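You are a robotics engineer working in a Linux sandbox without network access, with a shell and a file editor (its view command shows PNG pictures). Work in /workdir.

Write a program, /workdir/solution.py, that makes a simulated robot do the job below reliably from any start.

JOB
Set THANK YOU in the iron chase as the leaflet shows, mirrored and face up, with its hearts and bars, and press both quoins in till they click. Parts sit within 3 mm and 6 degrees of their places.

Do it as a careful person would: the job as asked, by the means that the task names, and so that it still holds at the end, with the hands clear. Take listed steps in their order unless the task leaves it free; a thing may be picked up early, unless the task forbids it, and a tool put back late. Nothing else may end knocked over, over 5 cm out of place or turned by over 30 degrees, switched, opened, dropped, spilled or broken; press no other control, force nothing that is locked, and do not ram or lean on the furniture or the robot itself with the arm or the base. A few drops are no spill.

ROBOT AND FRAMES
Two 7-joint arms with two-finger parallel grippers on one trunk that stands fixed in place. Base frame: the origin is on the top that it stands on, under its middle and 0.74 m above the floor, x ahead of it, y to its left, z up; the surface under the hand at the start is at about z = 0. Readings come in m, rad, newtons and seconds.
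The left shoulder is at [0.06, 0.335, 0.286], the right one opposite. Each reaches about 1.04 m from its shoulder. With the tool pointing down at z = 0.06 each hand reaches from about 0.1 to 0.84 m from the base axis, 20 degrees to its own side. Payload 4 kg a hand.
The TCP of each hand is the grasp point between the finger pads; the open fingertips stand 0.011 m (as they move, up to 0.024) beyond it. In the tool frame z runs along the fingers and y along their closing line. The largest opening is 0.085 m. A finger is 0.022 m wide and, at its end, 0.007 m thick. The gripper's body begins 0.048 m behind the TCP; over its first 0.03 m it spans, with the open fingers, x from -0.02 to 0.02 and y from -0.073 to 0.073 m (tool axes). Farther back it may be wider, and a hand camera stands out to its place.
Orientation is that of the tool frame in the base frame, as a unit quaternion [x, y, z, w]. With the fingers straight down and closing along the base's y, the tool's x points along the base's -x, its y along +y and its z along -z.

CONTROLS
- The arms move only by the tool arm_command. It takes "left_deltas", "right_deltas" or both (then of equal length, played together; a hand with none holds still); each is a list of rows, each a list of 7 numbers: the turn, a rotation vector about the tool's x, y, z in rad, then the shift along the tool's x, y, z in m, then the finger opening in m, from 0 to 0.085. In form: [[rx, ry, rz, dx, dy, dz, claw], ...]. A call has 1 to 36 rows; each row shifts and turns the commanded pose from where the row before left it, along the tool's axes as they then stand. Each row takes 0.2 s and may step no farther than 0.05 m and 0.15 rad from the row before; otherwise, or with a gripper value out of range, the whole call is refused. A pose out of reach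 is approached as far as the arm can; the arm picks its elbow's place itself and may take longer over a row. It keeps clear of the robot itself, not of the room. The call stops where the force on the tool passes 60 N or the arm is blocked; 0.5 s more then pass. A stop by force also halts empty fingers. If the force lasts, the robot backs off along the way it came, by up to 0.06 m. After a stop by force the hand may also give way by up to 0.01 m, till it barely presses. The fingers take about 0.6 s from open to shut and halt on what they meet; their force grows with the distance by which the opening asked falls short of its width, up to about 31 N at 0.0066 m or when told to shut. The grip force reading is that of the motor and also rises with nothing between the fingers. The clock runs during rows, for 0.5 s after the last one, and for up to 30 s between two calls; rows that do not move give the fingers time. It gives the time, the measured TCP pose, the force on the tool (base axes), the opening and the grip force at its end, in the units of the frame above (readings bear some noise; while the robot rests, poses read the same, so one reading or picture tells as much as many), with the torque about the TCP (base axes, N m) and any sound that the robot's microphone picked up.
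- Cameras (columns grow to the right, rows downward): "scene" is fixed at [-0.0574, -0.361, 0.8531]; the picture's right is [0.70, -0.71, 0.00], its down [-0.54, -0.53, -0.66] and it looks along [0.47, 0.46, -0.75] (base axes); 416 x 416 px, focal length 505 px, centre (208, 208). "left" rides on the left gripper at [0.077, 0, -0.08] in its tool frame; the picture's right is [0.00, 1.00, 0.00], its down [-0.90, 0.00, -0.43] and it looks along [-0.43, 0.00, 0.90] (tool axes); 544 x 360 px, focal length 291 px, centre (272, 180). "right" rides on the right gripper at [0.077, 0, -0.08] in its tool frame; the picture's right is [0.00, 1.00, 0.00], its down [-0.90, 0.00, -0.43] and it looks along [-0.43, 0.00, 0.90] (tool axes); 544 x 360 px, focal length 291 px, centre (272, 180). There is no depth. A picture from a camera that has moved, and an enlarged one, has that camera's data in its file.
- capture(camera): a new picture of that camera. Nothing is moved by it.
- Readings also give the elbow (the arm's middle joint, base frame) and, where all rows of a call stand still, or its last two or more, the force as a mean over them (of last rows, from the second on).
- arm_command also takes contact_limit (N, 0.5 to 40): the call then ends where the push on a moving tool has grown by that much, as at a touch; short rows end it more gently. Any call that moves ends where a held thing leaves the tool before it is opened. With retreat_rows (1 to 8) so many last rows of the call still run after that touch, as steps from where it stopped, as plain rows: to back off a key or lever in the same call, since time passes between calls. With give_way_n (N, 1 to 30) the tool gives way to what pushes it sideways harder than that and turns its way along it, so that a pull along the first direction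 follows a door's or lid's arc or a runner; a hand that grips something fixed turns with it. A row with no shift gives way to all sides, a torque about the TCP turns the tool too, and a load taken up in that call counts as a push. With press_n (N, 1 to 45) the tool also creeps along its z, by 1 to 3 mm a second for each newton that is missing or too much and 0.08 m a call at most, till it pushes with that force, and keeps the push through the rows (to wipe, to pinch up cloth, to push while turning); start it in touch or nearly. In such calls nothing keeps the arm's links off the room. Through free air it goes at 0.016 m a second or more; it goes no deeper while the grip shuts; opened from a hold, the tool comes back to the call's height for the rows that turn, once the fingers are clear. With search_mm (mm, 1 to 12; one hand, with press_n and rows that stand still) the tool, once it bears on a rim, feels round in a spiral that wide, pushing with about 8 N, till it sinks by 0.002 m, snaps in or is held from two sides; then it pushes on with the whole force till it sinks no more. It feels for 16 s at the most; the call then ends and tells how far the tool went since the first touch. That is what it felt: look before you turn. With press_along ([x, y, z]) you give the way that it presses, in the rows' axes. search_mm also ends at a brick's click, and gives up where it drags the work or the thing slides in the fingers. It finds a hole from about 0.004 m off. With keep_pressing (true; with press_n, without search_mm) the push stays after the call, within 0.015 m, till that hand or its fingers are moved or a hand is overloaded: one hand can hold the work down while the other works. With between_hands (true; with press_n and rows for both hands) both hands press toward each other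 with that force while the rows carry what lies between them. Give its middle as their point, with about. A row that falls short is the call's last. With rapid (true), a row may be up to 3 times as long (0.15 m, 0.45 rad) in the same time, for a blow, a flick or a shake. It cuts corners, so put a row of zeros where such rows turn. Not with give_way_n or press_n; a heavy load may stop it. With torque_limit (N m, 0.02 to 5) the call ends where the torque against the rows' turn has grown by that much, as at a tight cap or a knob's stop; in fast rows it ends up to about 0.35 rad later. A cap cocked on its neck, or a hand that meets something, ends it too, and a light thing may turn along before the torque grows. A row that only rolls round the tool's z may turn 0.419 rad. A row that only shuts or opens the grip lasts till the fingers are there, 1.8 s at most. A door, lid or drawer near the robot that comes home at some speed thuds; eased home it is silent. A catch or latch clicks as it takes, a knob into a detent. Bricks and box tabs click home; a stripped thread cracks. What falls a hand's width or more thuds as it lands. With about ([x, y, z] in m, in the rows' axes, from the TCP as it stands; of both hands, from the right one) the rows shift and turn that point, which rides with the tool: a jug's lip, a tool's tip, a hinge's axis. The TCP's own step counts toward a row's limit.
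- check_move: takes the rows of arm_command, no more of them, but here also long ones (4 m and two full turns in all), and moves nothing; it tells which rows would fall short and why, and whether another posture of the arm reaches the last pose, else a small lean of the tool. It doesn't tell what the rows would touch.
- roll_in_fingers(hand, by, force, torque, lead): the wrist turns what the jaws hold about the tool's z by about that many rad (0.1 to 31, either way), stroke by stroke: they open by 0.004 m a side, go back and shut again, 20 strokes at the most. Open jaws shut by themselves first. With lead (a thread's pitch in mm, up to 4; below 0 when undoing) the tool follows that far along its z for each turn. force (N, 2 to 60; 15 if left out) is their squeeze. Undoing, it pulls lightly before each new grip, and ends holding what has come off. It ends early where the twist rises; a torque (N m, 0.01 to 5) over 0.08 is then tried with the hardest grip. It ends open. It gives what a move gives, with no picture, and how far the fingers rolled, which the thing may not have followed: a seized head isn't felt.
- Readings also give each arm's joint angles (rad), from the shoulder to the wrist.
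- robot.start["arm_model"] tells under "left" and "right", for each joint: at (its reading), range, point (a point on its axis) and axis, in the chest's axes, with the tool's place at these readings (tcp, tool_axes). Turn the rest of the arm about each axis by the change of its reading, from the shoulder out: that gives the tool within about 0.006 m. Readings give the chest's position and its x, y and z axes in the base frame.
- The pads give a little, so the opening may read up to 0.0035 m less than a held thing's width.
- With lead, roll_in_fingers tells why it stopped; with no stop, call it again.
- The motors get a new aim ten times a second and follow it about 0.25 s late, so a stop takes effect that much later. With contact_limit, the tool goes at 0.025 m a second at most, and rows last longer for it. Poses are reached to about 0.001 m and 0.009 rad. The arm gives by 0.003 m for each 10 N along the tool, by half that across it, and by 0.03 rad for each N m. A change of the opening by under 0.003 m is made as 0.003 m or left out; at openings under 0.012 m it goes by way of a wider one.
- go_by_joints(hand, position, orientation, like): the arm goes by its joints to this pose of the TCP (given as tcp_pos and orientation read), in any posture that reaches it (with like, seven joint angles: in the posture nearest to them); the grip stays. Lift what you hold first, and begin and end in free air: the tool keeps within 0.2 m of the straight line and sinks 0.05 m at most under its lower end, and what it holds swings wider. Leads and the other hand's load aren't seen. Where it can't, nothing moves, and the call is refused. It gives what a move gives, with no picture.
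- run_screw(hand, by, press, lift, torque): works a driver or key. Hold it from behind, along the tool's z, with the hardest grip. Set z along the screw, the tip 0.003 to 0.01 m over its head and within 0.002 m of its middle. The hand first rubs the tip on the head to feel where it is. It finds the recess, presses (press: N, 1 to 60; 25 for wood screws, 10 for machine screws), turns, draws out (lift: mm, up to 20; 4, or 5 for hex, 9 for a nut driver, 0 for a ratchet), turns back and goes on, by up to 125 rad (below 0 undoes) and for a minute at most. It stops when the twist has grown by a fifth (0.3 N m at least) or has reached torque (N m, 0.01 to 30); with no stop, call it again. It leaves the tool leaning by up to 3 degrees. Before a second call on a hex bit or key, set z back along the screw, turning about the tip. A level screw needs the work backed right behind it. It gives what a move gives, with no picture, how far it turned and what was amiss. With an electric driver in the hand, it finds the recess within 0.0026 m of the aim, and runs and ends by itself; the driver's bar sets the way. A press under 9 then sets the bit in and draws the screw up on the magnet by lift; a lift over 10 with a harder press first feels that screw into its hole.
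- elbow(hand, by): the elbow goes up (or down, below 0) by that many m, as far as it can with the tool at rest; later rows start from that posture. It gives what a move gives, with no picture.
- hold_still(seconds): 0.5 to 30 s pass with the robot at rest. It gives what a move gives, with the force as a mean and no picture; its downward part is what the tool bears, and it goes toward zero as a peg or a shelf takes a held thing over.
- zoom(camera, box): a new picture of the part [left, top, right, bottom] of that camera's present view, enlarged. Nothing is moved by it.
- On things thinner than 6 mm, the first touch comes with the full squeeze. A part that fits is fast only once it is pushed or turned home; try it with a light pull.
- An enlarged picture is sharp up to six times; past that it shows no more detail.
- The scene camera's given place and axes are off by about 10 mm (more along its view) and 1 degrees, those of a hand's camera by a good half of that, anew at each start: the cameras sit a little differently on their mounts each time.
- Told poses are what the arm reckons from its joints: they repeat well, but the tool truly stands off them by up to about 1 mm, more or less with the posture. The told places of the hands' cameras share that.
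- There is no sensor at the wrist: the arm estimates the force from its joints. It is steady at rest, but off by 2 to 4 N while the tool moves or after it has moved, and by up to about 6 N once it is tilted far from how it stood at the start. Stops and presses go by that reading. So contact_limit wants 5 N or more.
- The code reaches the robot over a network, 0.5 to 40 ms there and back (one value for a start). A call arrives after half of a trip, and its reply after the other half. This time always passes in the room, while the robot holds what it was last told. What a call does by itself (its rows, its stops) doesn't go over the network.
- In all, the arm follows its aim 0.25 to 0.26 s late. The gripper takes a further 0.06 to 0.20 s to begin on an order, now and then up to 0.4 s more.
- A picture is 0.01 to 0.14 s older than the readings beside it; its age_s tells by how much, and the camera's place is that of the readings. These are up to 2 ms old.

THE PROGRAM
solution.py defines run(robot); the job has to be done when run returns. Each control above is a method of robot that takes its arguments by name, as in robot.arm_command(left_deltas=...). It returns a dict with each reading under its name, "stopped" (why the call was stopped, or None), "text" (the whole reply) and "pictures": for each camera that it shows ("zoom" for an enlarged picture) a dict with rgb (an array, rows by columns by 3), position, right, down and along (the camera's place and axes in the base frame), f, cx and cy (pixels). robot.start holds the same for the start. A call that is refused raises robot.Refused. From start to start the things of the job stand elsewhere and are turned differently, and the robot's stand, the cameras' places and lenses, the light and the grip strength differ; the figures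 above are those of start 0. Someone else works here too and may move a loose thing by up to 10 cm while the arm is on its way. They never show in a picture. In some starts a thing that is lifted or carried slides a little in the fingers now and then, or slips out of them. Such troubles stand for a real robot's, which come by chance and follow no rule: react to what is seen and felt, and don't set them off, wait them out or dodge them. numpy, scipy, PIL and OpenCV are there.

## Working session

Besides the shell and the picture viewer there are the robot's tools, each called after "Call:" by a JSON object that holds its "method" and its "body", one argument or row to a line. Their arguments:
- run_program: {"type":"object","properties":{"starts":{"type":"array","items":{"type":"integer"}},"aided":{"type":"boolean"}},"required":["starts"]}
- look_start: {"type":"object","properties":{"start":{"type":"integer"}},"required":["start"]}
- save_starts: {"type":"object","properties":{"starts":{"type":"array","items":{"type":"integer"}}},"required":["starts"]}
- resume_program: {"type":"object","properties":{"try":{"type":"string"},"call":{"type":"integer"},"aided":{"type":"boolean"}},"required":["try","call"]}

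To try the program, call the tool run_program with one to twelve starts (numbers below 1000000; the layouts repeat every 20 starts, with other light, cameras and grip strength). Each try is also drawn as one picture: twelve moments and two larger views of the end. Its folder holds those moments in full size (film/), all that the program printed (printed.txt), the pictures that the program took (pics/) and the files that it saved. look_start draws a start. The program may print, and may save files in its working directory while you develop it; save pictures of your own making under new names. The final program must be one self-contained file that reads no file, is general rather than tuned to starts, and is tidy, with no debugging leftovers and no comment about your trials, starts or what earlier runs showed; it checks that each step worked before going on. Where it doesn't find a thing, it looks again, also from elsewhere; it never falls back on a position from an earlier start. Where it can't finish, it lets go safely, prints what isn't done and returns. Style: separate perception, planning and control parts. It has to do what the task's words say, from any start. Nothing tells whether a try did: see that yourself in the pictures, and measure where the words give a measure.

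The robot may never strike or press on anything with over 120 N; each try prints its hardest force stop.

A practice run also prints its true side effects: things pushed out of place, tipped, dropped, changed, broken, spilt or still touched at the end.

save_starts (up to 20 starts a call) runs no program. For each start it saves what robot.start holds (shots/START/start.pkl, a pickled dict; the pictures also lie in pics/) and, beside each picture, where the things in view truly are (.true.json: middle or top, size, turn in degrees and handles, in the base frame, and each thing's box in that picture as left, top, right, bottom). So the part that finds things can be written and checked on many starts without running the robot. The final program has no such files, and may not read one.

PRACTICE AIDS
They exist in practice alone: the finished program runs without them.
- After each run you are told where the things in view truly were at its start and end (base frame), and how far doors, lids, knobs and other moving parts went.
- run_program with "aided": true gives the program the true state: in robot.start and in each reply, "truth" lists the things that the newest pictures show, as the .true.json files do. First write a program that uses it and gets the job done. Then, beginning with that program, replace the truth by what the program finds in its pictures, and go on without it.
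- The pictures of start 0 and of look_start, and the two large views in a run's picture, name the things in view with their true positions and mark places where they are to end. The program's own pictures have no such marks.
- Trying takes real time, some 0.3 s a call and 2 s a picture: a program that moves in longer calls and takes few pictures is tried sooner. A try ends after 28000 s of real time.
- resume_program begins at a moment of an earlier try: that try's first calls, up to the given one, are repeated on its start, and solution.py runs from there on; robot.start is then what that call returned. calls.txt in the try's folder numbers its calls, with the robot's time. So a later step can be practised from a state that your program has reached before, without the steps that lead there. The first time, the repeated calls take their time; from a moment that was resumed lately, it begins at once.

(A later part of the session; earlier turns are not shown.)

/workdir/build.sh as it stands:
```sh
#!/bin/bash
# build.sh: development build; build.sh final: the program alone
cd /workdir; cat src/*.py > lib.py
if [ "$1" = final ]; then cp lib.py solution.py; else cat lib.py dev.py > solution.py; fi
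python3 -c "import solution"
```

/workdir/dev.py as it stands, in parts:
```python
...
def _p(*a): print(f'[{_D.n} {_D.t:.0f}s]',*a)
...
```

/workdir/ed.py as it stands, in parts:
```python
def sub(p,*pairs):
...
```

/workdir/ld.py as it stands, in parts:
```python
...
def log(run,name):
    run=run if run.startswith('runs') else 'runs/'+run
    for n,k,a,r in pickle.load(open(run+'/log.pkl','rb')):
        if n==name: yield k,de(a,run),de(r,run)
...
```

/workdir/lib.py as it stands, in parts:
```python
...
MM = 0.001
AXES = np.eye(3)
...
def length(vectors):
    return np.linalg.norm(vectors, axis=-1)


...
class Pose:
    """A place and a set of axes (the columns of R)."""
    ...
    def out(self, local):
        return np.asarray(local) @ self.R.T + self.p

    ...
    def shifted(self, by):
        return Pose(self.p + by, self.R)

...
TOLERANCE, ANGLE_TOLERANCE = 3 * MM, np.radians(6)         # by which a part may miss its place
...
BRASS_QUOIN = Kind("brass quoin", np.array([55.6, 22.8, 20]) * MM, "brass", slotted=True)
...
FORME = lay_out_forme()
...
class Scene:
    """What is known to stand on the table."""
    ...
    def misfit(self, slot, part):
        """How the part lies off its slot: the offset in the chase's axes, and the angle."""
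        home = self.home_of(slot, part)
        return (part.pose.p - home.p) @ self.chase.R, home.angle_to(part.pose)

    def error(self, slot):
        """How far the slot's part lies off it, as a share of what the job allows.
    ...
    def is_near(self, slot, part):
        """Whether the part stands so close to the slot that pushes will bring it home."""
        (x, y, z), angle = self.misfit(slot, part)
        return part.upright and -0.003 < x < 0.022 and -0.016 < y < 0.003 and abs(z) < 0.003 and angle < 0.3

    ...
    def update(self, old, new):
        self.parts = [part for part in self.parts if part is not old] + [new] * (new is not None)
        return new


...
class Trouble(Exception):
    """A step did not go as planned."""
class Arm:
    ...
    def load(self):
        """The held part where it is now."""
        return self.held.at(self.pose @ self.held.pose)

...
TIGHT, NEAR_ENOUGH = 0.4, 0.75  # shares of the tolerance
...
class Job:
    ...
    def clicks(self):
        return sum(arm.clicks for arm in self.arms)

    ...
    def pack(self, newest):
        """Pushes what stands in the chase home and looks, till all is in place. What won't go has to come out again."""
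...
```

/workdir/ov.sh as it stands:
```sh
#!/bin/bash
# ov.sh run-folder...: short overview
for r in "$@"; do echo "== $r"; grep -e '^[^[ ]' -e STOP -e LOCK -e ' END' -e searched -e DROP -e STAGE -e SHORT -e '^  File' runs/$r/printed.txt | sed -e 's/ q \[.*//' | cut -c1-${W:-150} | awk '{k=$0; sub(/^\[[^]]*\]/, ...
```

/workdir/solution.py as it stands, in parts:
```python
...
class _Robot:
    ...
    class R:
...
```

```bash
cd /workdir; ./build.sh; ./ov.sh 033_start31; grep -n -A8 'locate A' runs/033_start31/printed.txt | cut -c1-150 | head -50
```

```text
== 033_start31
[109 311s]   plan left STAGE [420.   60.   10.6] c10.8 lean 0
[129 346s]   plan left STAGE [180.   30.   10.6] c11.6 lean 10
fill K: it is not where it was
[147 373s] searched N N 0.91 [422.  40.  13.]
[272 528s] searched H H 0.87 [207. 331.  13.]
fill side bar: it met something on its way down
[727 1163s] LOCK brass quoin True
[747 1180s] LOCK steel quoin False
[853 1284s] LOCK steel quoin True
The forme is set and both quoins have clicked.
[858 1288s] END cpu 124
45:[217 467s]   locate A 0.94 [80. 18. 11.] err [ 1.8 -0.9 -0.3] 0.1 tilt 0
46-[218 467s]   plan left final c4.0 lean 30 q [ 1.4  0.6  0.5  2.1 -0.8  1.1 -0.2]
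47-[221 473s]     feel 0.6 [-0.6  0.1  0.2] F [-2.2 -2.3  0.2]
48-[222 474s]     took A 0.2
49-[225 480s]   held 0.90 moved [-0.1  1.  -0. ] 0.0 err [ 0.5 -2.3  0.3] -1.1 tilt 0
50-[227 483s]     feel 3.7 [-0.   0.4  3.7] F [-0.7 -1.4  1.3]
51-[232 491s]     feel 0.6 [ 0.2 -0.5 -0.3] F [-1.1 -0.6  0.6]
52-[234 494s]     feel 3.6 [-3.1 -0.2  2.4] F [-1.  -1.3 -0.2]
53-[238 500s]     feel 0.9 [-0.6 -0.6  0.3] F [-1.2 -1.2  0.7]
```

```bash
cd /workdir; grep -n -B14 -A200 'fill side bar: it met' runs/033_start31/printed.txt | cut -c1-140 | head -150
```

```text
191-[603 996s]   chase 12 long bar least 0.66 worst 1.5 err [ 1.9 -0.8 -0.6] 0.4 tilt 0
192-[605 1000s]     feel 0.8 [-0.2 -0.5  0.5] F [-1.2 -0.8  2.5]
193-[606 1002s]     feel 3.3 [-3.3 -0.1 -0. ] F [-2.9 -1.1  3.1]
194-[608 1004s]     push long bar
195-[611 1005s]   chase 12 long bar least 0.81 worst 1.5 err [ 2.  -0.9 -0.6] -0.0 tilt 0
196-[614 1009s]   plan right final c1.4 lean 0 q [-0.6  0.2 -0.4  1.6  0.1  1.4  1.7]
197-[619 1015s]   locate side bar 0.96 [ 516. -414.    7.] err [ 1.6 -2.5 -0.6] -0.3 tilt 0
198-[620 1015s]   plan right final c0.7 lean 0 q [-0.2  0.7 -0.1  1.8  0.1  0.7  0.5]
199-[623 1020s]     feel 0.8 [ 0.6  0.4 -0.3] F [-1.  -0.1  0.3]
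200-[624 1021s]     took side bar 0.0
201-[627 1027s]   held 0.73 moved [-0.5 -0.2 -0. ] 0.0 err [-0.1 -1.7  0.2] -0.1 tilt 0
202-[630 1031s]     feel 16.8 [ 0.3 -0.7 16.8] F [-0.8 -1.3  0.1]
203-[633 1036s]   held 0.79 moved [ 0.2  0.  -0. ] 0.0 err [ 0.8 -2.2 -0.1] -0.1 tilt 0
204-[635 1040s]     feel 3.9 [0.5 0.5 3.8] F [-0.6  0.   1.6]
205:fill side bar: it met something on its way down
206-[639 1044s]   plan right final c1.3 lean 0 q [-0.2  0.6 -0.1  1.8  0.1  0.7  0.5]
207-[644 1052s]   locate side bar 0.97 [ 516. -415.    7.] err [ 1.4 -2.6 -0.6] -0.4 tilt 0
208-[645 1052s]   plan right final c1.1 lean 0 q [ 0.3  0.8  0.7  1.8 -0.7  0.9 -2. ]
209-[648 1058s]     feel 0.6 [ 0.3  0.5 -0.2] F [-1.2 -0.1 -0.7]
210-[649 1059s]     took side bar 0.0
211-[652 1069s]   held 0.71 moved [ 0.7  0.3 -0. ] 0.0 err [ 0.8 -2.1  0.7] -0.3 tilt 0
212-[654 1072s]     feel 4.9 [0.3 0.  4.9] F [-1.1 -1.   1.7]
213-[659 1080s]     feel 0.4 [ 0.4 -0.1 -0. ] F [-1.7 -0.6 -0.2]
214-[660 1082s]     feel 3.3 [-3.3 -0.5  0.3] F [-2.7  0.   1.1]
215-[664 1089s]     feel 0.4 [-0.3 -0.1 -0.2] F [0.  0.8 0.3]
216-[665 1091s]     feel 2.3 [-0.3 -2.2 -0.2] F [-1.1 -2.3 -0.2]
217-[667 1093s]     push side bar
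218-[670 1095s]   chase 13 side bar least 0.71 worst 0.5 err [ 2.4 -0.8 -0.6] -0.3 tilt 0
219-[671 1095s]   plan right final c1.5 lean 10 q [ 1.6  0.2  0.7  2.1  0.1  0.8 -1.4]
220-[676 1102s]   locate brass quoin 0.97 [ 223. -161.   10.] err [ 1.8 -1.1 -0. ] 0.1 tilt 0
221-[677 1102s]   plan right final c1.4 lean 10 q [ 1.   0.4  0.2  2.3 -0.   0.6  0.3]
222-[680 1108s]     feel 0.8 [-0.2  0.7 -0.2] F [-1.1  0.1 -0.3]
223-[681 1109s]     took brass quoin 0.4
224-[684 1115s]   held 0.84 moved [-1.  -0.7  0. ] 0.0 err [ 0.9 -2.2  0.2] -0.0 tilt 0
225-[686 1119s]     feel 6.0 [-1.4 -0.1  5.8] F [-2.1  0.2  1.8]
226-[688 1121s]     push brass quoin
227-[691 1123s]   chase 14 brass quoin least 0.71 worst 0.5 err [ 1.2 -1.  -1. ] 0.4 tilt 0
228-[692 1123s]   plan right final c2.5 lean 30 q [-0.   0.5 -0.5  1.8  0.1  1.1  2.1]
229-[697 1131s]   locate steel quoin 0.85 [ 139. -458.   10.] err [ 2.9 -2.2 -0. ] -0.1 tilt 0
230-[698 1131s]   plan right final c2.3 lean 30 q [-0.3  0.5  0.4  2.3  0.   0.8  0.4]
231-[701 1136s]     feel 0.7 [0.1 0.1 0.6] F [-3.1  1.   4.3]
232-[702 1137s]     took steel quoin 0.2
233-[705 1143s]   held 0.97 moved [-0.5 -0.5 -0. ] 0.0 err [-0.1  1.4 -0.3] -0.3 tilt 0
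234-[708 1147s]     feel 8.5 [0.7 1.4 8.3] F [-1.5  2.9 -4. ]
235-[710 1150s]     push steel quoin
236-[713 1152s]   chase 15 steel quoin least 0.78 worst 3.9 err [ 1.8 -1.6 -0. ] 0.4 tilt 0
237-[713 1152s]     push steel quoin
238-[716 1153s]   chase 15 steel quoin least 0.75 worst 4.0 err [ 1.8 -1.5 -0. ] 0.4 tilt 0
239-[716 1153s]     push steel quoin
240-[719 1154s]   chase 15 steel quoin least 0.73 worst 4.0 err [ 1.8 -1.5 -0. ] 0.5 tilt 0
241-[719 1154s]     push steel quoin
242-[722 1155s]   chase 15 steel quoin least 0.76 worst 3.9 err [ 1.8 -1.5 -0. ] 0.5 tilt 0
243-[726 1161s] HEARD snap
244-[726 1161s]     feel 19.7 [ 0.4  0.  19.7] F [-1.7 -0.9 -0.5]
245-[727 1163s] LOCK brass quoin True
246-[730 1167s]     feel 19.8 [ 0.3  0.2 19.8] F [-0.5 -0.2  0.9]
247-[732 1171s]     feel 19.6 [ 0.1 -0.3 19.6] F [-1.   1.   2.3]
248-[734 1174s]     feel 19.7 [ 0.3  0.2 19.7] F [-1.3  0.5  3.3]
249-[735 1176s]     push steel quoin
250-[738 1177s]   chase 15 steel quoin least 0.74 worst 4.1 err [ 2.  -1.6 -0. ] 0.4 tilt 0
251-[738 1177s]     push steel quoin
252-[741 1178s]   chase 15 steel quoin least 0.75 worst 4.1 err [ 2.  -1.6 -0. ] 0.4 tilt 0
253-[741 1178s]     push steel quoin
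254-[744 1179s]   chase 15 steel quoin least 0.75 worst 4.1 err [ 2.  -1.6 -0. ] 0.4 tilt 0
255-[744 1179s]     push steel quoin
256-[747 1180s]   chase 15 steel quoin least 0.75 worst 4.1 err [ 2.  -1.6 -0. ] 0.4 tilt 0
257-[747 1180s] LOCK steel quoin False
258-[750 1185s]     feel 19.7 [ 1.1  0.1 19.7] F [-1.6  0.6  1.1]
259-[752 1189s]     feel 19.9 [ 0.1  0.2 19.9] F [-1.3  0.5  1.6]
260-[754 1192s]     feel 20.0 [-0.2  0.  20. ] F [-1.   1.3  1.5]
261-[755 1194s]     push steel quoin
262-[758 1195s]   chase 15 steel quoin least 0.73 worst 4.3 err [ 2.1 -1.6 -0. ] -0.5 tilt 0
263-[758 1195s]     push steel quoin
264-[761 1196s]   chase 15 steel quoin least 0.75 worst 4.2 err [ 2.1 -1.6 -0. ] -0.4 tilt 0
265-[761 1196s]     push steel quoin
266-[764 1197s]   chase 15 steel quoin least 0.73 worst 4.2 err [ 2.1 -1.5 -0. ] -0.3 tilt 0
267-[764 1197s]     push steel quoin
268-[767 1198s]   chase 15 steel quoin least 0.70 worst 4.2 err [ 2.1 -1.5 -0. ] -0.4 tilt 0
269-[767 1198s] LOCK steel quoin False
270-[770 1204s]     feel 19.7 [-0.6  0.4 19.7] F [-1.2 -1.3  0.4]
271-[772 1207s]     feel 19.8 [-0.1 -0.4 19.8] F [-0.6 -1.3  0.9]
272-[774 1211s]     feel 19.7 [ 0.6  0.2 19.7] F [-1.5 -0.6  1.2]
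273-[775 1212s]     push steel quoin
274-[778 1214s]   chase 15 steel quoin least 0.75 worst 4.4 err [ 2.2 -1.5 -0. ] -0.4 tilt 0
275-[778 1214s]     push steel quoin
276-[781 1215s]   chase 15 steel quoin least 0.75 worst 4.4 err [ 2.2 -1.5 -0. ] -0.4 tilt 0
277-[781 1215s]     push steel quoin
278-[784 1216s]   chase 15 steel quoin least 0.75 worst 4.3 err [ 2.2 -1.5 -0. ] -0.4 tilt 0
279-[784 1216s]     push steel quoin
280-[787 1217s]   chase 15 steel quoin least 0.74 worst 4.4 err [ 2.2 -1.5 -0. ] -0.4 tilt 0
281-[787 1217s] LOCK steel quoin False
282-[790 1222s]     feel 19.8 [-0.2 -0.8 19.8] F [-2.1  0.1  1.4]
283-[792 1225s]     feel 19.9 [-0.3  0.4 19.9] F [-0.9  0.3  1. ]
284-[794 1229s]     feel 19.7 [-0.3  0.1 19.7] F [ 0.3 -0.7  0.2]
285-[795 1230s]     push steel quoin
286-[798 1231s]   chase 15 steel quoin least 0.77 worst 4.4 err [ 2.3 -1.4 -0. ] -0.3 tilt 0
287-[798 1231s]     push steel quoin
288-[801 1233s]   chase 15 steel quoin least 0.73 worst 4.5 err [ 2.3 -1.6 -0. ] -0.2 tilt 0
289-[801 1233s]     push steel quoin
290-[804 1234s]   chase 15 steel quoin least 0.73 worst 4.5 err [ 2.3 -1.5 -0. ] -0.2 tilt 0
291-[804 1234s]     push steel quoin
292-[807 1235s]   chase 15 steel quoin least 0.59 worst 4.4 err [ 2.2 -1.5 -0. ] -0.1 tilt 0
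293-[807 1235s] LOCK steel quoin False
294-[810 1240s]     feel 19.8 [-0.5  0.1 19.8] F [-2.5  0.6  0.4]
295-[812 1243s]     feel 19.9 [ 0.2 -0.1 19.9] F [-0.7  0.4  0.9]
296-[814 1247s]     feel 19.8 [-0.3  0.  19.8] F [-1.9  0.3  2.8]
297-[815 1248s]     push steel quoin
298-[818 1250s]   chase 15 steel quoin least 0.73 worst 4.6 err [ 2.5 -1.5 -0. ] -0.1 tilt 0
299-[818 1250s]     push steel quoin
300-[821 1251s]   chase 15 steel quoin least 0.78 worst 4.6 err [ 2.4 -1.5 -0. ] -0.1 tilt 0
301-[821 1251s]     push steel quoin
302-[824 1252s]   chase 15 steel quoin least 0.71 worst 4.6 err [ 2.4 -1.5 -0. ] -0.2 tilt 0
303-[824 1252s]     push steel quoin
304-[827 1253s]   chase 15 steel quoin least 0.76 worst 4.6 err [ 2.4 -1.5 -0. ] -0.2 tilt 0
305-[827 1253s] LOCK steel quoin False
306-[828 1253s]   plan right final c0.6 lean 0 q [-0.4  0.2 -0.8  2.1 -0.1  0.7  1.3]
307-[833 1259s]   locate steel quoin 0.93 [ 366. -187.   18.] err [ 2.2 -0.9 -0. ] -0.3 tilt 0
308-[834 1259s]   plan right final c0.7 lean 0 q [ 0.1  0.5 -0.5  2.2  0.4  0.6  0.7]
309-[837 1265s]     feel 0.8 [ 0.6 -0.   0.5] F [-1.5  0.1  0.5]
310-[838 1266s]     took steel quoin 0.2
311-[841 1269s]   held 0.93 moved [-0.2  0.6  0. ] 0.0 err [ 0.6 -1.8  0.3] -0.2 tilt 0
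312-[843 1273s]     feel 5.4 [-0.5 -0.1  5.4] F [-2.4 -0.4 -1.2]
313-[845 1275s]     push steel quoin
314-[848 1277s]   chase 15 steel quoin least 0.69 worst 1.2 err [ 1.7 -1.7 -1. ] -1.0 tilt 0
315-[852 1283s] HEARD snap
316-[852 1283s]     feel 19.9 [ 0.6  0.3 19.9] F [-2.7 -0.9  0.1]
317-[853 1284s] LOCK steel quoin True
318-[856 1286s]   chase 15 steel quoin least 0.72 worst 1.0 err [ 2.3 -1.8 -0. ] -0.6 tilt 0
319-The forme is set and both quoins have clicked.
320-[858 1288s] END cpu 124
321-                                                                                                                                        
```

```bash
cd /workdir; cat ld.py; cat ed.py; cat > s45.py <<'E'
import glob,pickle,numpy as np
from lib import *
np.set_printoptions(precision=1,suppress=True,linewidth=200)
for r in sorted(glob.glob('runs/03[0-3]*')):
    L=pickle.load(open(r+'/log.pkl','rb'));out={}
    for name,n,a,res in L:
        if name!='see_in_chase': continue
        ch=Pose(*a[2][1])
        for p in res:
            if 'quoin' in p[1]:
                s=[s for s in FORME if s.kind.name==p[1]][0]
                o=(p[2][0]-(ch@s.pose).p)@ch.R*1e3
                out.setdefault(p[1],[]).append(o[:2] if 'brass' in p[1] else o[1::-1])
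    print(r[5:],*(f'{k[:5]} first {v[0]} last {v[-1]} n{len(v)}' for k,v in out.items()))
E
python3 s45.py
```

```text
from data import *
from PIL import Image
KINDS={k.name:k for k in [*BLOCKS.values(),*FURNITURE]}
@lru_cache
def picfiles(run): return sorted((f for f in glob.glob(run+'/pics/*.png') if '/000_' not in f),key=lambda f:int(os.path.basename(f).split('_')[0]))
def picfile(run,pic): return f'{run}/pics/{pic}.png' if isinstance(pic,str) else picfiles(run)[pic]
def de(x,run):
    if isinstance(x,list): return [de(a,run) for a in x]
    if isinstance(x,tuple) and x and isinstance(x[0],str):
        if x[0]=='Part': return Part(KINDS[x[1]],Pose(*x[2]),x[3])
        if x[0]=='Pose': return Pose(*x[1])
        if x[0]=='Box': return Box(Pose(*x[1]),x[2])
        if x[0]=='Kind': return KINDS[x[1]]
        if x[0]=='View':
            _,pic,told,mount,white,tool,op,f,c,truth=x
            cam=Camera();cam.mount=Pose(*mount);cam.white=white;R=told[1]
            v=View(dict(rgb=np.array(Image.open(picfile(run,pic)).convert('RGB')),right=R[:,0],down=R[:,1],along=R[:,2],position=told[0],f=f,cx=c[0],cy=c[1]),cam,Pose(*tool),op)
            v.truth=truth;v.pic=pic;return v
    return x
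def log(run,name):
    run=run if run.startswith('runs') else 'runs/'+run
    for n,k,a,r in pickle.load(open(run+'/log.pkl','rb')):
        if n==name: yield k,de(a,run),de(r,run)
def truth_of(part,view):
    T=[t for t in view.truth if t['name'] in NAMES]
    return min(T,key=lambda t:length(np.array(t['centre'])-part.pose.p)) if T else None
def overlay(v,part,im=None,col=(0,0,255),z=1):
    for pr in prisms_of(part.kind) if part.upright else [body_of(part.kind)]: P,m=pr.seen_from(part.pose.into(v.pose.p));im=draw(v,part.pose.out(P[m]),im,col,z)
    return im

def err(part,view):
    t=truth_of(part,view)
    if not t: return np.full(4,99.)
    k=NAMES[t['name']]
    return np.r_[(part.box.pose.p-t['centre'])*1e3,np.degrees(wrap(part.pose.yaw-np.radians(t['yaw']+(90 if k is SIDE_BAR else 0)),np.pi if k.symmetric else 2*np.pi))]
def sub(p,*pairs):
    p=p if '/' in p or p.endswith('.py') else __import__('glob').glob(f'/workdir/src/{p}_*.py')[0]
    s=open(p).read()
    for a,b in zip(pairs[::2],pairs[1::2]):
        if isinstance(a,tuple):
            i=s.index(a[0]);j=s.index(a[1],i) if a[1] else len(s);s=s[:i]+b+s[j:];continue
        assert s.count(a)==1,(p,a,s.count(a))
        s=s.replace(a,b)
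    open(p,'w').write(s)
030_start14 brass first [-0.7 -0.4] last [ 0.  -0.4] n3 steel first [0.1 0.6] last [0.2 0.7] n2
030_start20 brass first [-0.6 -0.3] last [-0.  -0.3] n3 steel first [0.3 0.3] last [0.2 0.8] n2
030_start21 brass first [-0.4 -0.3] last [-0.4 -0.2] n3 steel first [0.6 0.3] last [0.4 0.3] n2
030_start22 brass first [-0.6 -0.2] last [-0.4 -0.4] n3 steel first [0.7 0.8] last [0.2 0.6] n2
030_start23 brass first [-0.1 -0.4] last [-0.4 -0.4] n3 steel first [0.  0.5] last [0.4 0.5] n2
030_start24 brass first [-0.5 -0.1] last [-0.4 -0.3] n3 steel first [0.8 0.2] last [0.4 0.3] n2
030_start25 brass first [-0.6 -0.9] last [-0.2 -0.3] n3 steel first [0.6 0.1] last [0.6 0.3] n2
030_start26 brass first [-0.7 -0.5] last [-0.4 -0.3] n3 steel first [0.9 0.9] last [0.4 0.7] n2
031_start27 brass first [-0.1 -0.7] last [-0.  -0.4] n3 steel first [0.4 1.3] last [0.5 0.6] n2
031_start28 brass first [-0.4 -0.2] last [-0.2 -0.3] n3 steel first [0.7 0.1] last [0.5 0.3] n2
031_start29 brass first [-0.3 -0.2] last [-0.1 -0.2] n3 steel first [0. 1.] last [0.4 0.7] n2
031_start30 brass first [-0.1 -0.4] last [-0.7 -0.2] n3 steel first [0.6 0.9] last [0.3 0.3] n2
031_start31
031_start32 brass first [-0.6 -0.2] last [-0.2 -0.5] n3 steel first [0.3 1.1] last [0.4 0.4] n2
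031_start33 brass first [-0.8 -0.8] last [-0.3 -0.4] n4 steel first [0.3 0.4] last [0.4 0.5] n3
031_start34 brass first [-0.7 -0.8] last [-0.1 -0.4] n3 steel first [0.4 0.6] last [0.4 0.6] n2
031_start35 brass first [-0.  -0.3] last [-0.3 -0.2] n3 steel first [0.7 0.9] last [0.6 0.2] n2
031_start36 brass first [-0.4 -0.2] last [-0.2 -0.3] n3 steel first [0.7 0.6] last [0.5 0.2] n2
031_start37 brass first [-0.3 -0.7] last [-0.9 -0.3] n3 steel first [0.  0.4] last [0.1 0.3] n2
031_start38 brass first [-0.7 -0.4] last [-0.  -0.6] n3 steel first [0.3 0.2] last [0.2 0.4] n2
032_start29 brass first [-0.7 -0.3] last [-0.3 -0.1] n3 steel first [0.7 1.2] last [0.2 0.7] n2
032_start31 brass first [-1.3 -0.8] last [-0.1 -0.5] n3 steel first [0.7 0.9] last [0.3 0.6] n2
033_start31 brass first [-0.4 -0.4] last [-0.1 -0.6] n27 steel first [ 3.9 -0.2] last [0.5 0.9] n26
```

```bash
cd /workdir; cp -r src src_v5; python3 - <<'E'
from ed import sub
sub('e',("        The walls keep packed parts from lying too far left or away; a quoin has play till it is pressed in.","    def is_near("),
'''        The walls keep packed parts from lying too far left or away. A quoin has play across its lane till it clicks.
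        """
        offset, angle = self.misfit(slot, self.filled[slot])
        play = 1.5 * MM * AXES[np.argmin(slot.kind.size[:2]), :2] * (slot not in self.locked)
        off = np.abs(offset[:2]) - play if slot.kind.slotted else offset[:2] * [1, -1]
        return max(length(np.maximum(off, 0)) / TOLERANCE, angle / ANGLE_TOLERANCE)

''',
'''    def lose(self, part):''','''    def reject(self, slot):
        """Counts the slot's part as loose again: it has to be lifted out and set anew."""
        self.jammed.add(slot)
        self.update(None, self.filled.pop(slot))

    def lose(self, part):''')
sub('g','''            if scene.error(slot) > (1 if slot is newest else 2) and slot not in scene.locked:
                scene.jammed.add(slot)
                scene.update(None, scene.filled.pop(slot))
''','''            allowed = NEAR_ENOUGH if slot.kind.slotted else 1 if slot is newest else 2
            if scene.error(slot) > allowed and slot not in scene.locked:
                scene.reject(slot)
''',
'''        """Presses the slot's quoin down with the shut fingertips till it clicks."""''','''        """Presses the slot's quoin down with the shut fingertips till it clicks. One that won't is set anew."""''',
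'''        if slot not in self.scene.locked:
            self.pack(slot)
''','''        if slot not in self.scene.locked:
            self.scene.reject(slot)
            raise Trouble("it did not click")
''')
E
./build.sh; awk 'length>120' src/*; grep -n "jammed" src/*
```

```text
src/e_plan.py:32:        self.jammed, self.locked = set(), set()     # slots whose parts wouldn't be pushed home; whose quoins clicked
src/e_plan.py:121:        self.jammed.add(slot)
src/g_job.py:384:        if slot.kind.slotted or slot in scene.jammed or not scene.is_near(slot, part):
```

```bash
cd /workdir; cat > ex10.py <<'E'

# dev hook: the first setting of each quoin is off along its lane; the brass one's is overlooked
_seen=Counter();_sd=Job.set_down;_er=Scene.error
def _sd2(s,target):
    k=s.arm.held.kind;_seen[k]+=1
    if k.slotted and _seen[k]==1:
        target=target.shifted(s.scene.chase.R[:,np.argmax(k.size[:2])]*(0.005 if k is BRASS_QUOIN else -0.0035));_p('DROP off',k.name)
    return _sd(s,target)
Job.set_down=_sd2
Scene.error=lambda s,slot: 0.0 if slot.kind is BRASS_QUOIN and _seen[BRASS_QUOIN]==1 else _er(s,slot)
E
cat lib.py dev.py ex10.py > solution.py
```

```text
(no output)
```

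Call:
{"method": "run_program", "body": {
  "starts": [22],
  "aided": true
}}

```text
start 22: the program ran to its end; ended at 1189 s after 857 calls; force stops 0; side effects: none; picture: runs/034_start22/film.png
truly, at the start (base frame, m): letter k block middle [0.559, 0.377, 0.012], turned 27.0 degrees; letter n block middle [0.434, 0.498, 0.012], turned -129.0 degrees; letter a block middle [0.192, 0.369, 0.012], turned 17.0 degrees; letter h block middle [0.291, 0.015, 0.012], turned -83.0 degrees; letter t block middle [0.327, 0.143, 0.012], turned -124.0 degrees; heart block middle [0.186, 0.166, 0.012], turned 93.0 degrees; letter u block middle [0.529, 0.331, 0.012], turned 9.0 degrees; letter o block middle [0.55, 0.485, 0.012], turned -170.0 degrees; letter y block middle [0.506, 0.059, 0.012], turned -122.0 degrees; heart block middle [0.172, 0.276, 0.012], turned -150.0 degrees; long bar middle [0.252, -0.08, 0.008], turned -30.0 degrees; long bar middle [0.377, -0.209, 0.013], turned -175.0 degrees; side bar middle [0.446, -0.327, 0.013], turned -21.0 degrees; short steel quoin middle [0.158, -0.125, 0.01], turned -65.0 degrees; long brass quoin middle [0.227, 0.045, 0.01], turned 87.0 degrees; type forme leaflet middle [0.644, -0.026, 0.133], turned -92.0 degrees
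truly, at the end (base frame, m): letter k block middle [0.435, 0.079, 0.02], turned -90.0 degrees; letter n block middle [0.435, 0.059, 0.02], turned -90.0 degrees; letter a block middle [0.435, 0.038, 0.02], turned -90.0 degrees; letter h block middle [0.435, 0.016, 0.02], turned -90.0 degrees; letter t block middle [0.435, -0.003, 0.02], turned -90.0 degrees; heart block middle [0.398, 0.08, 0.02], turned -90.0 degrees; letter u block middle [0.398, 0.061, 0.02], turned -90.0 degrees; letter o block middle [0.398, 0.039, 0.02], turned 90.0 degrees; letter y block middle [0.398, 0.017, 0.02], turned -90.0 degrees; heart block middle [0.398, -0.003, 0.02], turned -90.0 degrees; long bar middle [0.416, 0.039, 0.016], turned 90.0 degrees; long bar middle [0.379, 0.039, 0.016], turned -90.0 degrees; side bar middle [0.41, -0.018, 0.016], turned 0.0 degrees; short steel quoin middle [0.41, -0.037, 0.018], turned -90.0 degrees; long brass quoin middle [0.36, 0.038, 0.018], turned 91.0 degrees; letter r block middle [0.388, 0.317, 0.017], turned -94.0 degrees
                                                                                                                                                                                                                                                                                                                                                                                                                                                                                                                                                                                                                                                                                                                                                                                                                                                                                                                                                                                                                                                                                                                                                                                                                                                                                                                                                                                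                                                                                                                                                                                                                                                                                                                                                                                                                                                                                                                                                                                                                                                                                                                                                                                                                                                                                                                                                                                                                                                                                                                                                                                                                  .
```

```bash
cd /workdir; ./build.sh; ./ov.sh 034_start22; grep -A200 'DROP off brass' runs/034_start22/printed.txt | grep -v -e 'plan ' -e push -e held| cut -c1-130 | head -80
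```

```text
== 034_start22
[159 180s] STOP stopped in row 16 (left hand): the held thing left the tool; the commanded pose is now the
fill N: stopped in row 16 (left hand): the held thing left the tool; the commanded pose is now the measured one
[177 204s] searched N N 0.95 [437. 219.  18.]
[178 204s]   plan left STAGE [360.  240.   10.6] c2.2 lean 40
fill N: it is not where it was
[220 277s] searched N N 0.98 [361. 240.  16.]
[221 277s]   plan left STAGE [ 210.  -240.    10.6] c3.0 lean 50
[227 293s]   plan left STAGE [ 210.  -240.    10.6] c2.9 lean 50
fill long bar: the fingers met something on their way down
[598 824s] STOP stopped in row 3 (right hand): the held thing left the tool; the commanded pose is now the
fill long bar: stopped in row 3 (right hand): the held thing left the tool; the commanded pose is now the measured one
[605 830s] searched long bar long bar 0.96 [ 377. -207.   10.]
[693 958s] DROP off brass quoin
[716 989s] DROP off steel quoin
f brass quoin: it did not click
[763 1041s]   plan left STAGE [180.  30.  10.] c11.8 lean 10
[782 1076s]   plan left STAGE [420. 210.  10.] c11.1 lean 0
[788 1087s]   plan left STAGE [420. 210.  10.] c11.3 lean 0
[848 1178s] LOCK brass quoin True
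[852 1184s] LOCK steel quoin True
The forme is set and both quoins have clicked.
[857 1189s] END cpu 157
[693 958s] DROP off brass quoin
[695 962s]     feel 4.0 [ 0.2 -0.3  4. ] F [-0.4  0.3  0.5]
[700 966s]   chase 14 brass quoin least 0.82 worst 5.2 err [ 1.7 -0.3 -0. ] 0.2 tilt 0
[708 977s]   locate steel quoin 0.88 [ 159. -126.   10.] err [ 1.3 -0.7 -0. ] 0.4 tilt 0
[712 982s]     feel 0.6 [-0.2  0.3  0.5] F [ 0.4 -1.2 -2.6]
[713 983s]     took steel quoin 0.2
[716 989s] DROP off steel quoin
[718 992s]     feel 5.3 [0.2 0.2 5.3] F [-0.6  1.5 -0.9]
[723 997s]   chase 15 steel quoin least 0.75 worst 5.1 err [ 1.5 -0.6 -1. ] -0.2 tilt 0
[726 998s]   chase 15 steel quoin least 0.72 worst 5.1 err [ 1.4 -0.6 -1. ] -0.3 tilt 0
[729 999s]   chase 15 steel quoin least 0.71 worst 5.1 err [ 1.4 -0.6 -1. ] -0.2 tilt 0
[732 1000s]   chase 15 steel quoin least 0.75 worst 5.1 err [ 1.4 -0.6 -1. ] -0.2 tilt 0
[738 1007s]   locate steel quoin 0.88 [410. -35.  18.] err [ 1.7  0.6 -1. ] -0.3 tilt 0
[742 1013s]     feel 1.0 [ 0.6 -0.5  0.7] F [0.4 0.3 0.6]
[743 1014s]     took steel quoin 0.2
[748 1021s]     feel 4.2 [-0.5  0.8  4.1] F [-2.  -0.3 -1.5]
[753 1026s]   chase 15 steel quoin least 0.71 worst 5.0 err [ 2.3 -0.6 -1. ] 0.3 tilt 0
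[757 1032s]     feel 20.1 [ 0.8  0.  20.1] F [-1.6  0.8  1.2]
[759 1036s]     feel 20.2 [-0.   0.  20.2] F [-0.9  0.   0.4]
[761 1040s]     feel 20.1 [-0.7 -0.2 20.1] F [-0.4  0.2  3.1]
f brass quoin: it did not click
[768 1052s]   locate brass quoin 0.87 [362.  32.  18.] err [ 2.1 -1.  -0. ] 0.3 tilt 0
[772 1060s]     feel 0.9 [ 0.6 -0.5  0.5] F [ 0.1 -0.2 -0.7]
[773 1061s]     took brass quoin 0.4
[778 1072s]     feel 3.7 [ 0.3 -0.5  3.7] F [ 0.1 -0.9 -0.3]
[787 1087s]   locate steel quoin 0.93 [413. -36.  18.] err [ 2.7  0.8 -1. ] 0.3 tilt 0
[791 1097s]     feel 0.4 [ 0.1  0.2 -0.3] F [-0.6  1.3 -0.8]
[792 1098s]     took steel quoin 0.2
[798 1108s]     feel 8.0 [-0.1 -0.7  8. ] F [-0.4  0.9 -1.8]
[807 1118s]   locate brass quoin 0.95 [181.  29.  10.] err [ 1.4 -0.9 -0. ] -0.0 tilt 0
[811 1125s]     feel 0.9 [ 0.2 -0.3  0.8] F [ 0.5 -1.8 -0.8]
[812 1126s]     took brass quoin 0.4
[817 1138s]     feel 5.7 [-0.5 -0.3  5.6] F [-1.1  0.3  1.1]
[822 1142s]   chase 14 brass quoin least 0.71 worst 0.4 err [ 1.3  0.1 -1. ] -0.3 tilt 0
[828 1150s]   locate steel quoin 0.85 [422. 209.  15.] err [1.7 0.5 0. ] -0.4 tilt 0
[832 1156s]     feel 0.7 [0.3 0.  0.6] F [ 0.1 -0.1  0.2]
[833 1157s]     took steel quoin 0.2
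[838 1166s]     feel 5.2 [-0.3 -0.2  5.2] F [-0.5 -1.4 -1.1]
[843 1170s]   chase 15 steel quoin least 0.77 worst 0.9 err [ 1.4 -0.2 -1. ] -0.3 tilt 0
[847 1177s] HEARD snap
[847 1177s]     feel 20.5 [ 0.5  0.1 20.5] F [ 0.   1.2 -0.3]
[848 1178s] LOCK brass quoin True
[851 1183s] HEARD snap
[851 1183s]     feel 20.5 [ 0.3 -0.8 20.5] F [ 0.4 -1.  -1. ]
[852 1184s] LOCK steel quoin True
[855 1186s]   chase 15 steel quoin least 0.73 worst 0.5 err [ 1.9 -0.2 -0. ] -0.6 tilt 0
The forme is set and both quoins have clicked.
[857 1189s] END cpu 157
                                                                                                                                  
```

```bash
cd /workdir; python3 - <<'E'
from ed import sub
sub('g','''        except (Trouble, self.refused) as trouble:''','''        except (Trouble, self.refused, ValueError) as trouble:''')
E
sed -i 's/^    print(.\x27 \x27\*2600.*$/    print(" "*2600+".")/' dev.py; ./build.sh; tail -2 dev.py
```

```text
    _pk.dump(_D.log,open('log.pkl','wb'));_p('END cpu %.0f'%(_tm.process_time()-t0))
    print(' '*2600+'.')
```

Call:
{"method": "run_program", "body": {
  "starts": [39,40,41,42,43,44,45,46,47,48,49,50],
  "aided": true
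}}

```text
start 39: the program ran to its end; ended at 864 s after 636 calls; force stops 0; side effects: none; picture: runs/035_start39/film.png
truly, at the start (base frame, m): letter k block middle [0.299, 0.271, 0.017], turned -108.0 degrees; letter n block middle [0.201, 0.019, 0.012], turned 171.0 degrees; letter a block middle [0.535, 0.36, 0.012], turned 156.0 degrees; letter h block middle [0.214, -0.117, 0.012], turned 163.0 degrees; letter t block middle [0.23, -0.047, 0.012], turned -165.0 degrees; heart block middle [0.45, -0.136, 0.012], turned -56.0 degrees; letter u block middle [0.45, -0.086, 0.012], turned -154.0 degrees; heart block middle [0.545, 0.407, 0.012], turned -19.0 degrees; long bar middle [0.452, -0.5, 0.008], turned 159.0 degrees; long bar middle [0.304, -0.304, 0.013], turned 162.0 degrees; side bar middle [0.209, -0.486, 0.008], turned 175.0 degrees; short steel quoin middle [0.424, -0.38, 0.015], turned 79.0 degrees; long brass quoin middle [0.266, -0.224, 0.015], turned 83.0 degrees; letter e block middle [0.413, 0.241, 0.017], turned -87.0 degrees; type forme leaflet middle [0.585, -0.043, 0.133], turned -91.0 degrees; letter r block middle [0.346, 0.269, 0.017], turned -95.0 degrees
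truly, at the end (base frame, m): letter k block middle [0.385, 0.029, 0.02], turned -90.0 degrees; letter n block middle [0.385, 0.009, 0.02], turned 90.0 degrees; letter a block middle [0.385, -0.012, 0.02], turned -90.0 degrees; letter h block middle [0.385, -0.034, 0.02], turned -90.0 degrees; letter t block middle [0.385, -0.053, 0.02], turned -90.0 degrees; heart block middle [0.348, 0.03, 0.02], turned -90.0 degrees; letter u block middle [0.348, 0.011, 0.02], turned -90.0 degrees; letter o block middle [0.348, -0.011, 0.02], turned 90.0 degrees; letter y block middle [0.348, -0.033, 0.02], turned -90.0 degrees; heart block middle [0.347, -0.053, 0.02], turned -90.0 degrees; long bar middle [0.329, -0.011, 0.016], turned -90.0 degrees; long bar middle [0.366, -0.011, 0.016], turned -90.0 degrees; side bar middle [0.36, -0.068, 0.016], turned 0.0 degrees; short steel quoin middle [0.36, -0.087, 0.018], turned 90.0 degrees; long brass quoin middle [0.31, -0.012, 0.018], turned 90.0 degrees; letter r block middle [0.346, 0.269, 0.017], turned -95.0 degrees
                                                                                                                                                                                                                                                                                                                                                                                                                                                                                                                                                                                                                                                                                                                                                                                                                                                                                                                                                                                                                                                                                                                                                                                                                                                                                                                                                                          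                                                                                                                                                                                                                                                                                                                                                                                                                                                                                                                                                                                                                                                                                                                                                                                                                                                                                                                                                                                                                                                                                                                                                                                                                        .

start 40: the program ran to its end; ended at 896 s after 654 calls; force stops 0; side effects: none; picture: runs/035_start40/film.png
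truly, at the start (base frame, m): letter k block middle [0.455, 0.076, 0.012], turned -35.0 degrees; letter n block middle [0.318, 0.433, 0.012], turned 124.0 degrees; letter a block middle [0.446, -0.037, 0.012], turned 50.0 degrees; letter h block middle [0.351, 0.126, 0.017], turned 91.0 degrees; letter t block middle [0.47, 0.215, 0.012], turned 147.0 degrees; heart block middle [0.183, 0.275, 0.012], turned -122.0 degrees; letter u block middle [0.454, 0.018, 0.012], turned -23.0 degrees; letter o block middle [0.205, -0.084, 0.012], turned -106.0 degrees; letter y block middle [0.111, 0.167, 0.012], turned 28.0 degrees; heart block middle [0.604, 0.325, 0.012], turned 32.0 degrees; long bar middle [0.413, -0.239, 0.013], turned -89.0 degrees; long bar middle [0.188, 0.004, 0.008], turned 69.0 degrees; side bar middle [0.265, -0.33, 0.013], turned -87.0 degrees; short steel quoin middle [0.163, -0.248, 0.01], turned 49.0 degrees; long brass quoin middle [0.309, -0.193, 0.015], turned -26.0 degrees; type forme leaflet middle [0.586, -0.031, 0.133], turned -89.0 degrees
truly, at the end (base frame, m): letter k block middle [0.385, 0.03, 0.02], turned -90.0 degrees; letter n block middle [0.385, 0.009, 0.02], turned 90.0 degrees; letter a block middle [0.385, -0.012, 0.02], turned -90.0 degrees; letter h block middle [0.385, -0.033, 0.02], turned 90.0 degrees; letter t block middle [0.385, -0.053, 0.02], turned -90.0 degrees; heart block middle [0.348, 0.03, 0.02], turned -90.0 degrees; letter u block middle [0.348, 0.011, 0.02], turned -90.0 degrees; letter o block middle [0.348, -0.01, 0.02], turned -90.0 degrees; letter y block middle [0.347, -0.032, 0.02], turned -90.0 degrees; heart block middle [0.347, -0.052, 0.02], turned -90.0 degrees; long bar middle [0.329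, -0.011, 0.016], turned 90.0 degrees; long bar middle [0.366, -0.011, 0.016], turned 90.0 degrees; side bar middle [0.36, -0.068, 0.016], turned 0.0 degrees; short steel quoin middle [0.36, -0.087, 0.018], turned -90.0 degrees; long brass quoin middle [0.31, -0.012, 0.018], turned -90.0 degrees; letter r block middle [0.338, 0.267, 0.017], turned -94.0 degrees
                                                                                                                                                                                                                                                                                                                                                                                                                                                                                                                                                                                                                                                                                                                                                                                                                                                                                                                                                                                                                                                                                                                                                                                                                                                                                                                                                                                                                                                                                                                                                                                                                                                                                                                                                                                                                                                                                                                                                                                                                                                                                                                    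                                                                                                                                                                                                                                                                                                                                                                                                                                                                              .

start 41: the program ran to its end; ended at 995 s after 686 calls; force stops 0; side effects: none; picture: runs/035_start41/film.png
truly, at the start (base frame, m): letter k block middle [0.37, 0.351, 0.017], turned 173.0 degrees; letter n block middle [0.251, 0.149, 0.017], turned 57.0 degrees; letter a block middle [0.435, 0.434, 0.012], turned -24.0 degrees; letter h block middle [0.264, 0.275, 0.017], turned 45.0 degrees; heart block middle [0.421, 0.291, 0.017], turned -108.0 degrees; letter u block middle [0.266, 0.202, 0.017], turned 8.0 degrees; letter o block middle [0.51, 0.342, 0.012], turned -130.0 degrees; letter y block middle [0.142, 0.167, 0.012], turned -105.0 degrees; heart block middle [0.308, 0.436, 0.012], turned 66.0 degrees; long bar middle [0.38, -0.413, 0.013], turned 1.0 degrees; long bar middle [0.133, -0.161, 0.008], turned 91.0 degrees; side bar middle [0.449, -0.129, 0.008], turned -115.0 degrees; short steel quoin middle [0.319, -0.256, 0.015], turned -179.0 degrees; long brass quoin middle [0.162, 0.047, 0.01], turned -32.0 degrees; handle block middle [0.398, 0.673, 0.036], turned -90.0 degrees; axle plate middle [0.336, 0.687, 0.048], turned -90.0 degrees
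truly, at the end (base frame, m): letter k block middle [0.385, 0.029, 0.02], turned -90.0 degrees; letter n block middle [0.385, 0.009, 0.02], turned 90.0 degrees; letter a block middle [0.385, -0.012, 0.02], turned -90.0 degrees; letter h block middle [0.385, -0.034, 0.02], turned -90.0 degrees; letter t block middle [0.385, -0.053, 0.02], turned -90.0 degrees; heart block middle [0.348, 0.03, 0.02], turned -90.0 degrees; letter u block middle [0.348, 0.011, 0.02], turned -90.0 degrees; letter o block middle [0.348, -0.011, 0.02], turned -90.0 degrees; letter y block middle [0.348, -0.033, 0.02], turned -90.0 degrees; heart block middle [0.348, -0.053, 0.02], turned -90.0 degrees; long bar middle [0.329, -0.011, 0.016], turned -90.0 degrees; long bar middle [0.366, -0.011, 0.016], turned -90.0 degrees; side bar middle [0.36, -0.068, 0.016], turned -180.0 degrees; short steel quoin middle [0.36, -0.087, 0.018], turned -90.0 degrees; long brass quoin middle [0.31, -0.012, 0.018], turned 90.0 degrees; axle nut middle [0.338, 0.541, 0.012], turned -90.0 degrees
                                                                                                                                                                                                                                                                                                                                                                                                                                                                                                                                                                                                                                                                                                                                                                                                                                                                                                                                                                                                                                                                                                                                                                                                                                                                                                                                                                           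                                                                                                                                                                                                                                                                                                                                                                                                                                                                                                                                                                                                                                                                                                                                                                                                                                                                                                                                                                                                                                                                                                                                                                                                                       .

start 42: the program ran to its end; ended at 831 s after 618 calls; force stops 0; side effects: none; picture: runs/035_start42/film.png
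truly, at the start (base frame, m): letter k block middle [0.559, 0.377, 0.012], turned 27.0 degrees; letter n block middle [0.434, 0.498, 0.012], turned -129.0 degrees; letter a block middle [0.192, 0.369, 0.012], turned 17.0 degrees; letter h block middle [0.291, 0.015, 0.012], turned -83.0 degrees; letter t block middle [0.327, 0.143, 0.012], turned -124.0 degrees; heart block middle [0.186, 0.166, 0.012], turned 93.0 degrees; letter u block middle [0.529, 0.331, 0.012], turned 9.0 degrees; letter o block middle [0.55, 0.485, 0.012], turned -170.0 degrees; letter y block middle [0.506, 0.059, 0.012], turned -122.0 degrees; heart block middle [0.172, 0.276, 0.012], turned -150.0 degrees; long bar middle [0.252, -0.08, 0.008], turned -30.0 degrees; long bar middle [0.377, -0.209, 0.013], turned -175.0 degrees; side bar middle [0.446, -0.327, 0.013], turned -21.0 degrees; short steel quoin middle [0.158, -0.125, 0.01], turned -65.0 degrees; long brass quoin middle [0.227, 0.045, 0.01], turned 87.0 degrees; letter e block middle [0.456, 0.29, 0.017], turned -86.0 degrees
truly, at the end (base frame, m): letter k block middle [0.435, 0.079, 0.02], turned -90.0 degrees; letter n block middle [0.435, 0.059, 0.02], turned 90.0 degrees; letter a block middle [0.435, 0.038, 0.02], turned -90.0 degrees; letter h block middle [0.435, 0.016, 0.02], turned -90.0 degrees; letter t block middle [0.435, -0.003, 0.02], turned -90.0 degrees; heart block middle [0.398, 0.08, 0.02], turned -90.0 degrees; letter u block middle [0.398, 0.061, 0.02], turned -90.0 degrees; letter o block middle [0.398, 0.039, 0.02], turned 90.0 degrees; letter y block middle [0.397, 0.017, 0.02], turned -90.0 degrees; heart block middle [0.397, -0.003, 0.02], turned -90.0 degrees; long bar middle [0.416, 0.039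, 0.016], turned 90.0 degrees; long bar middle [0.379, 0.039, 0.016], turned -90.0 degrees; side bar middle [0.409, -0.018, 0.016], turned 0.0 degrees; short steel quoin middle [0.41, -0.037, 0.018], turned -90.0 degrees; long brass quoin middle [0.36, 0.038, 0.018], turned -91.0 degrees; letter r block middle [0.388, 0.317, 0.017], turned -94.0 degrees
                                                                                                                                                                                                                                                                                                                                                                                                                                                                                                                                                                                                                                                                                                                                                                                                                                                                                                                                                                                                                                                                                                                                                                                                                                                                                                                                                                                                                                                                                                                                                                                                                                                                                                                                                                                                                                                                                                                                                                                                                                                                                                                            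                                                                                                                                                                                                                                                                                                                                                                                                                                                                      .

start 43: the program ran to its end; ended at 915 s after 656 calls; force stops 0; side effects: none; picture: runs/035_start43/film.png
truly, at the start (base frame, m): letter k block middle [0.414, 0.139, 0.017], turned -123.0 degrees; letter n block middle [0.246, 0.149, 0.017], turned -30.0 degrees; letter a block middle [0.448, 0.445, 0.012], turned 50.0 degrees; letter h block middle [0.347, 0.322, 0.017], turned 129.0 degrees; letter t block middle [0.173, 0.063, 0.012], turned -54.0 degrees; heart block middle [0.074, 0.243, 0.012], turned -177.0 degrees; letter u block middle [0.398, 0.281, 0.017], turned -158.0 degrees; letter o block middle [0.55, 0.34, 0.012], turned -140.0 degrees; letter y block middle [0.343, 0.091, 0.012], turned 85.0 degrees; heart block middle [0.107, 0.047, 0.012], turned 37.0 degrees; long bar middle [0.416, -0.164, 0.008], turned -9.0 degrees; long bar middle [0.293, -0.36, 0.013], turned -157.0 degrees; side bar middle [0.414, -0.288, 0.013], turned -103.0 degrees; short steel quoin middle [0.164, -0.209, 0.01], turned -155.0 degrees; long brass quoin middle [0.205, -0.056, 0.01], turned 125.0 degrees; type forme leaflet middle [0.592, -0.038, 0.133], turned -90.0 degrees
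truly, at the end (base frame, m): letter k block middle [0.385, 0.03, 0.02], turned -90.0 degrees; letter n block middle [0.385, 0.009, 0.02], turned -90.0 degrees; letter a block middle [0.385, -0.012, 0.02], turned -90.0 degrees; letter h block middle [0.385, -0.033, 0.02], turned -90.0 degrees; letter t block middle [0.385, -0.053, 0.02], turned -90.0 degrees; heart block middle [0.348, -0.052, 0.02], turned -90.0 degrees; letter u block middle [0.348, 0.011, 0.02], turned -90.0 degrees; letter o block middle [0.348, -0.01, 0.02], turned -90.0 degrees; letter y block middle [0.348, -0.032, 0.02], turned -90.0 degrees; heart block middle [0.348, 0.03, 0.02], turned -90.0 degrees; long bar middle [0.366, -0.011, 0.016], turned -90.0 degrees; long bar middle [0.329, -0.011, 0.016], turned 90.0 degrees; side bar middle [0.36, -0.068, 0.016], turned 0.0 degrees; short steel quoin middle [0.36, -0.087, 0.018], turned -90.0 degrees; long brass quoin middle [0.31, -0.012, 0.018], turned 90.0 degrees; axle nut middle [0.338, 0.541, 0.012], turned -90.0 degrees
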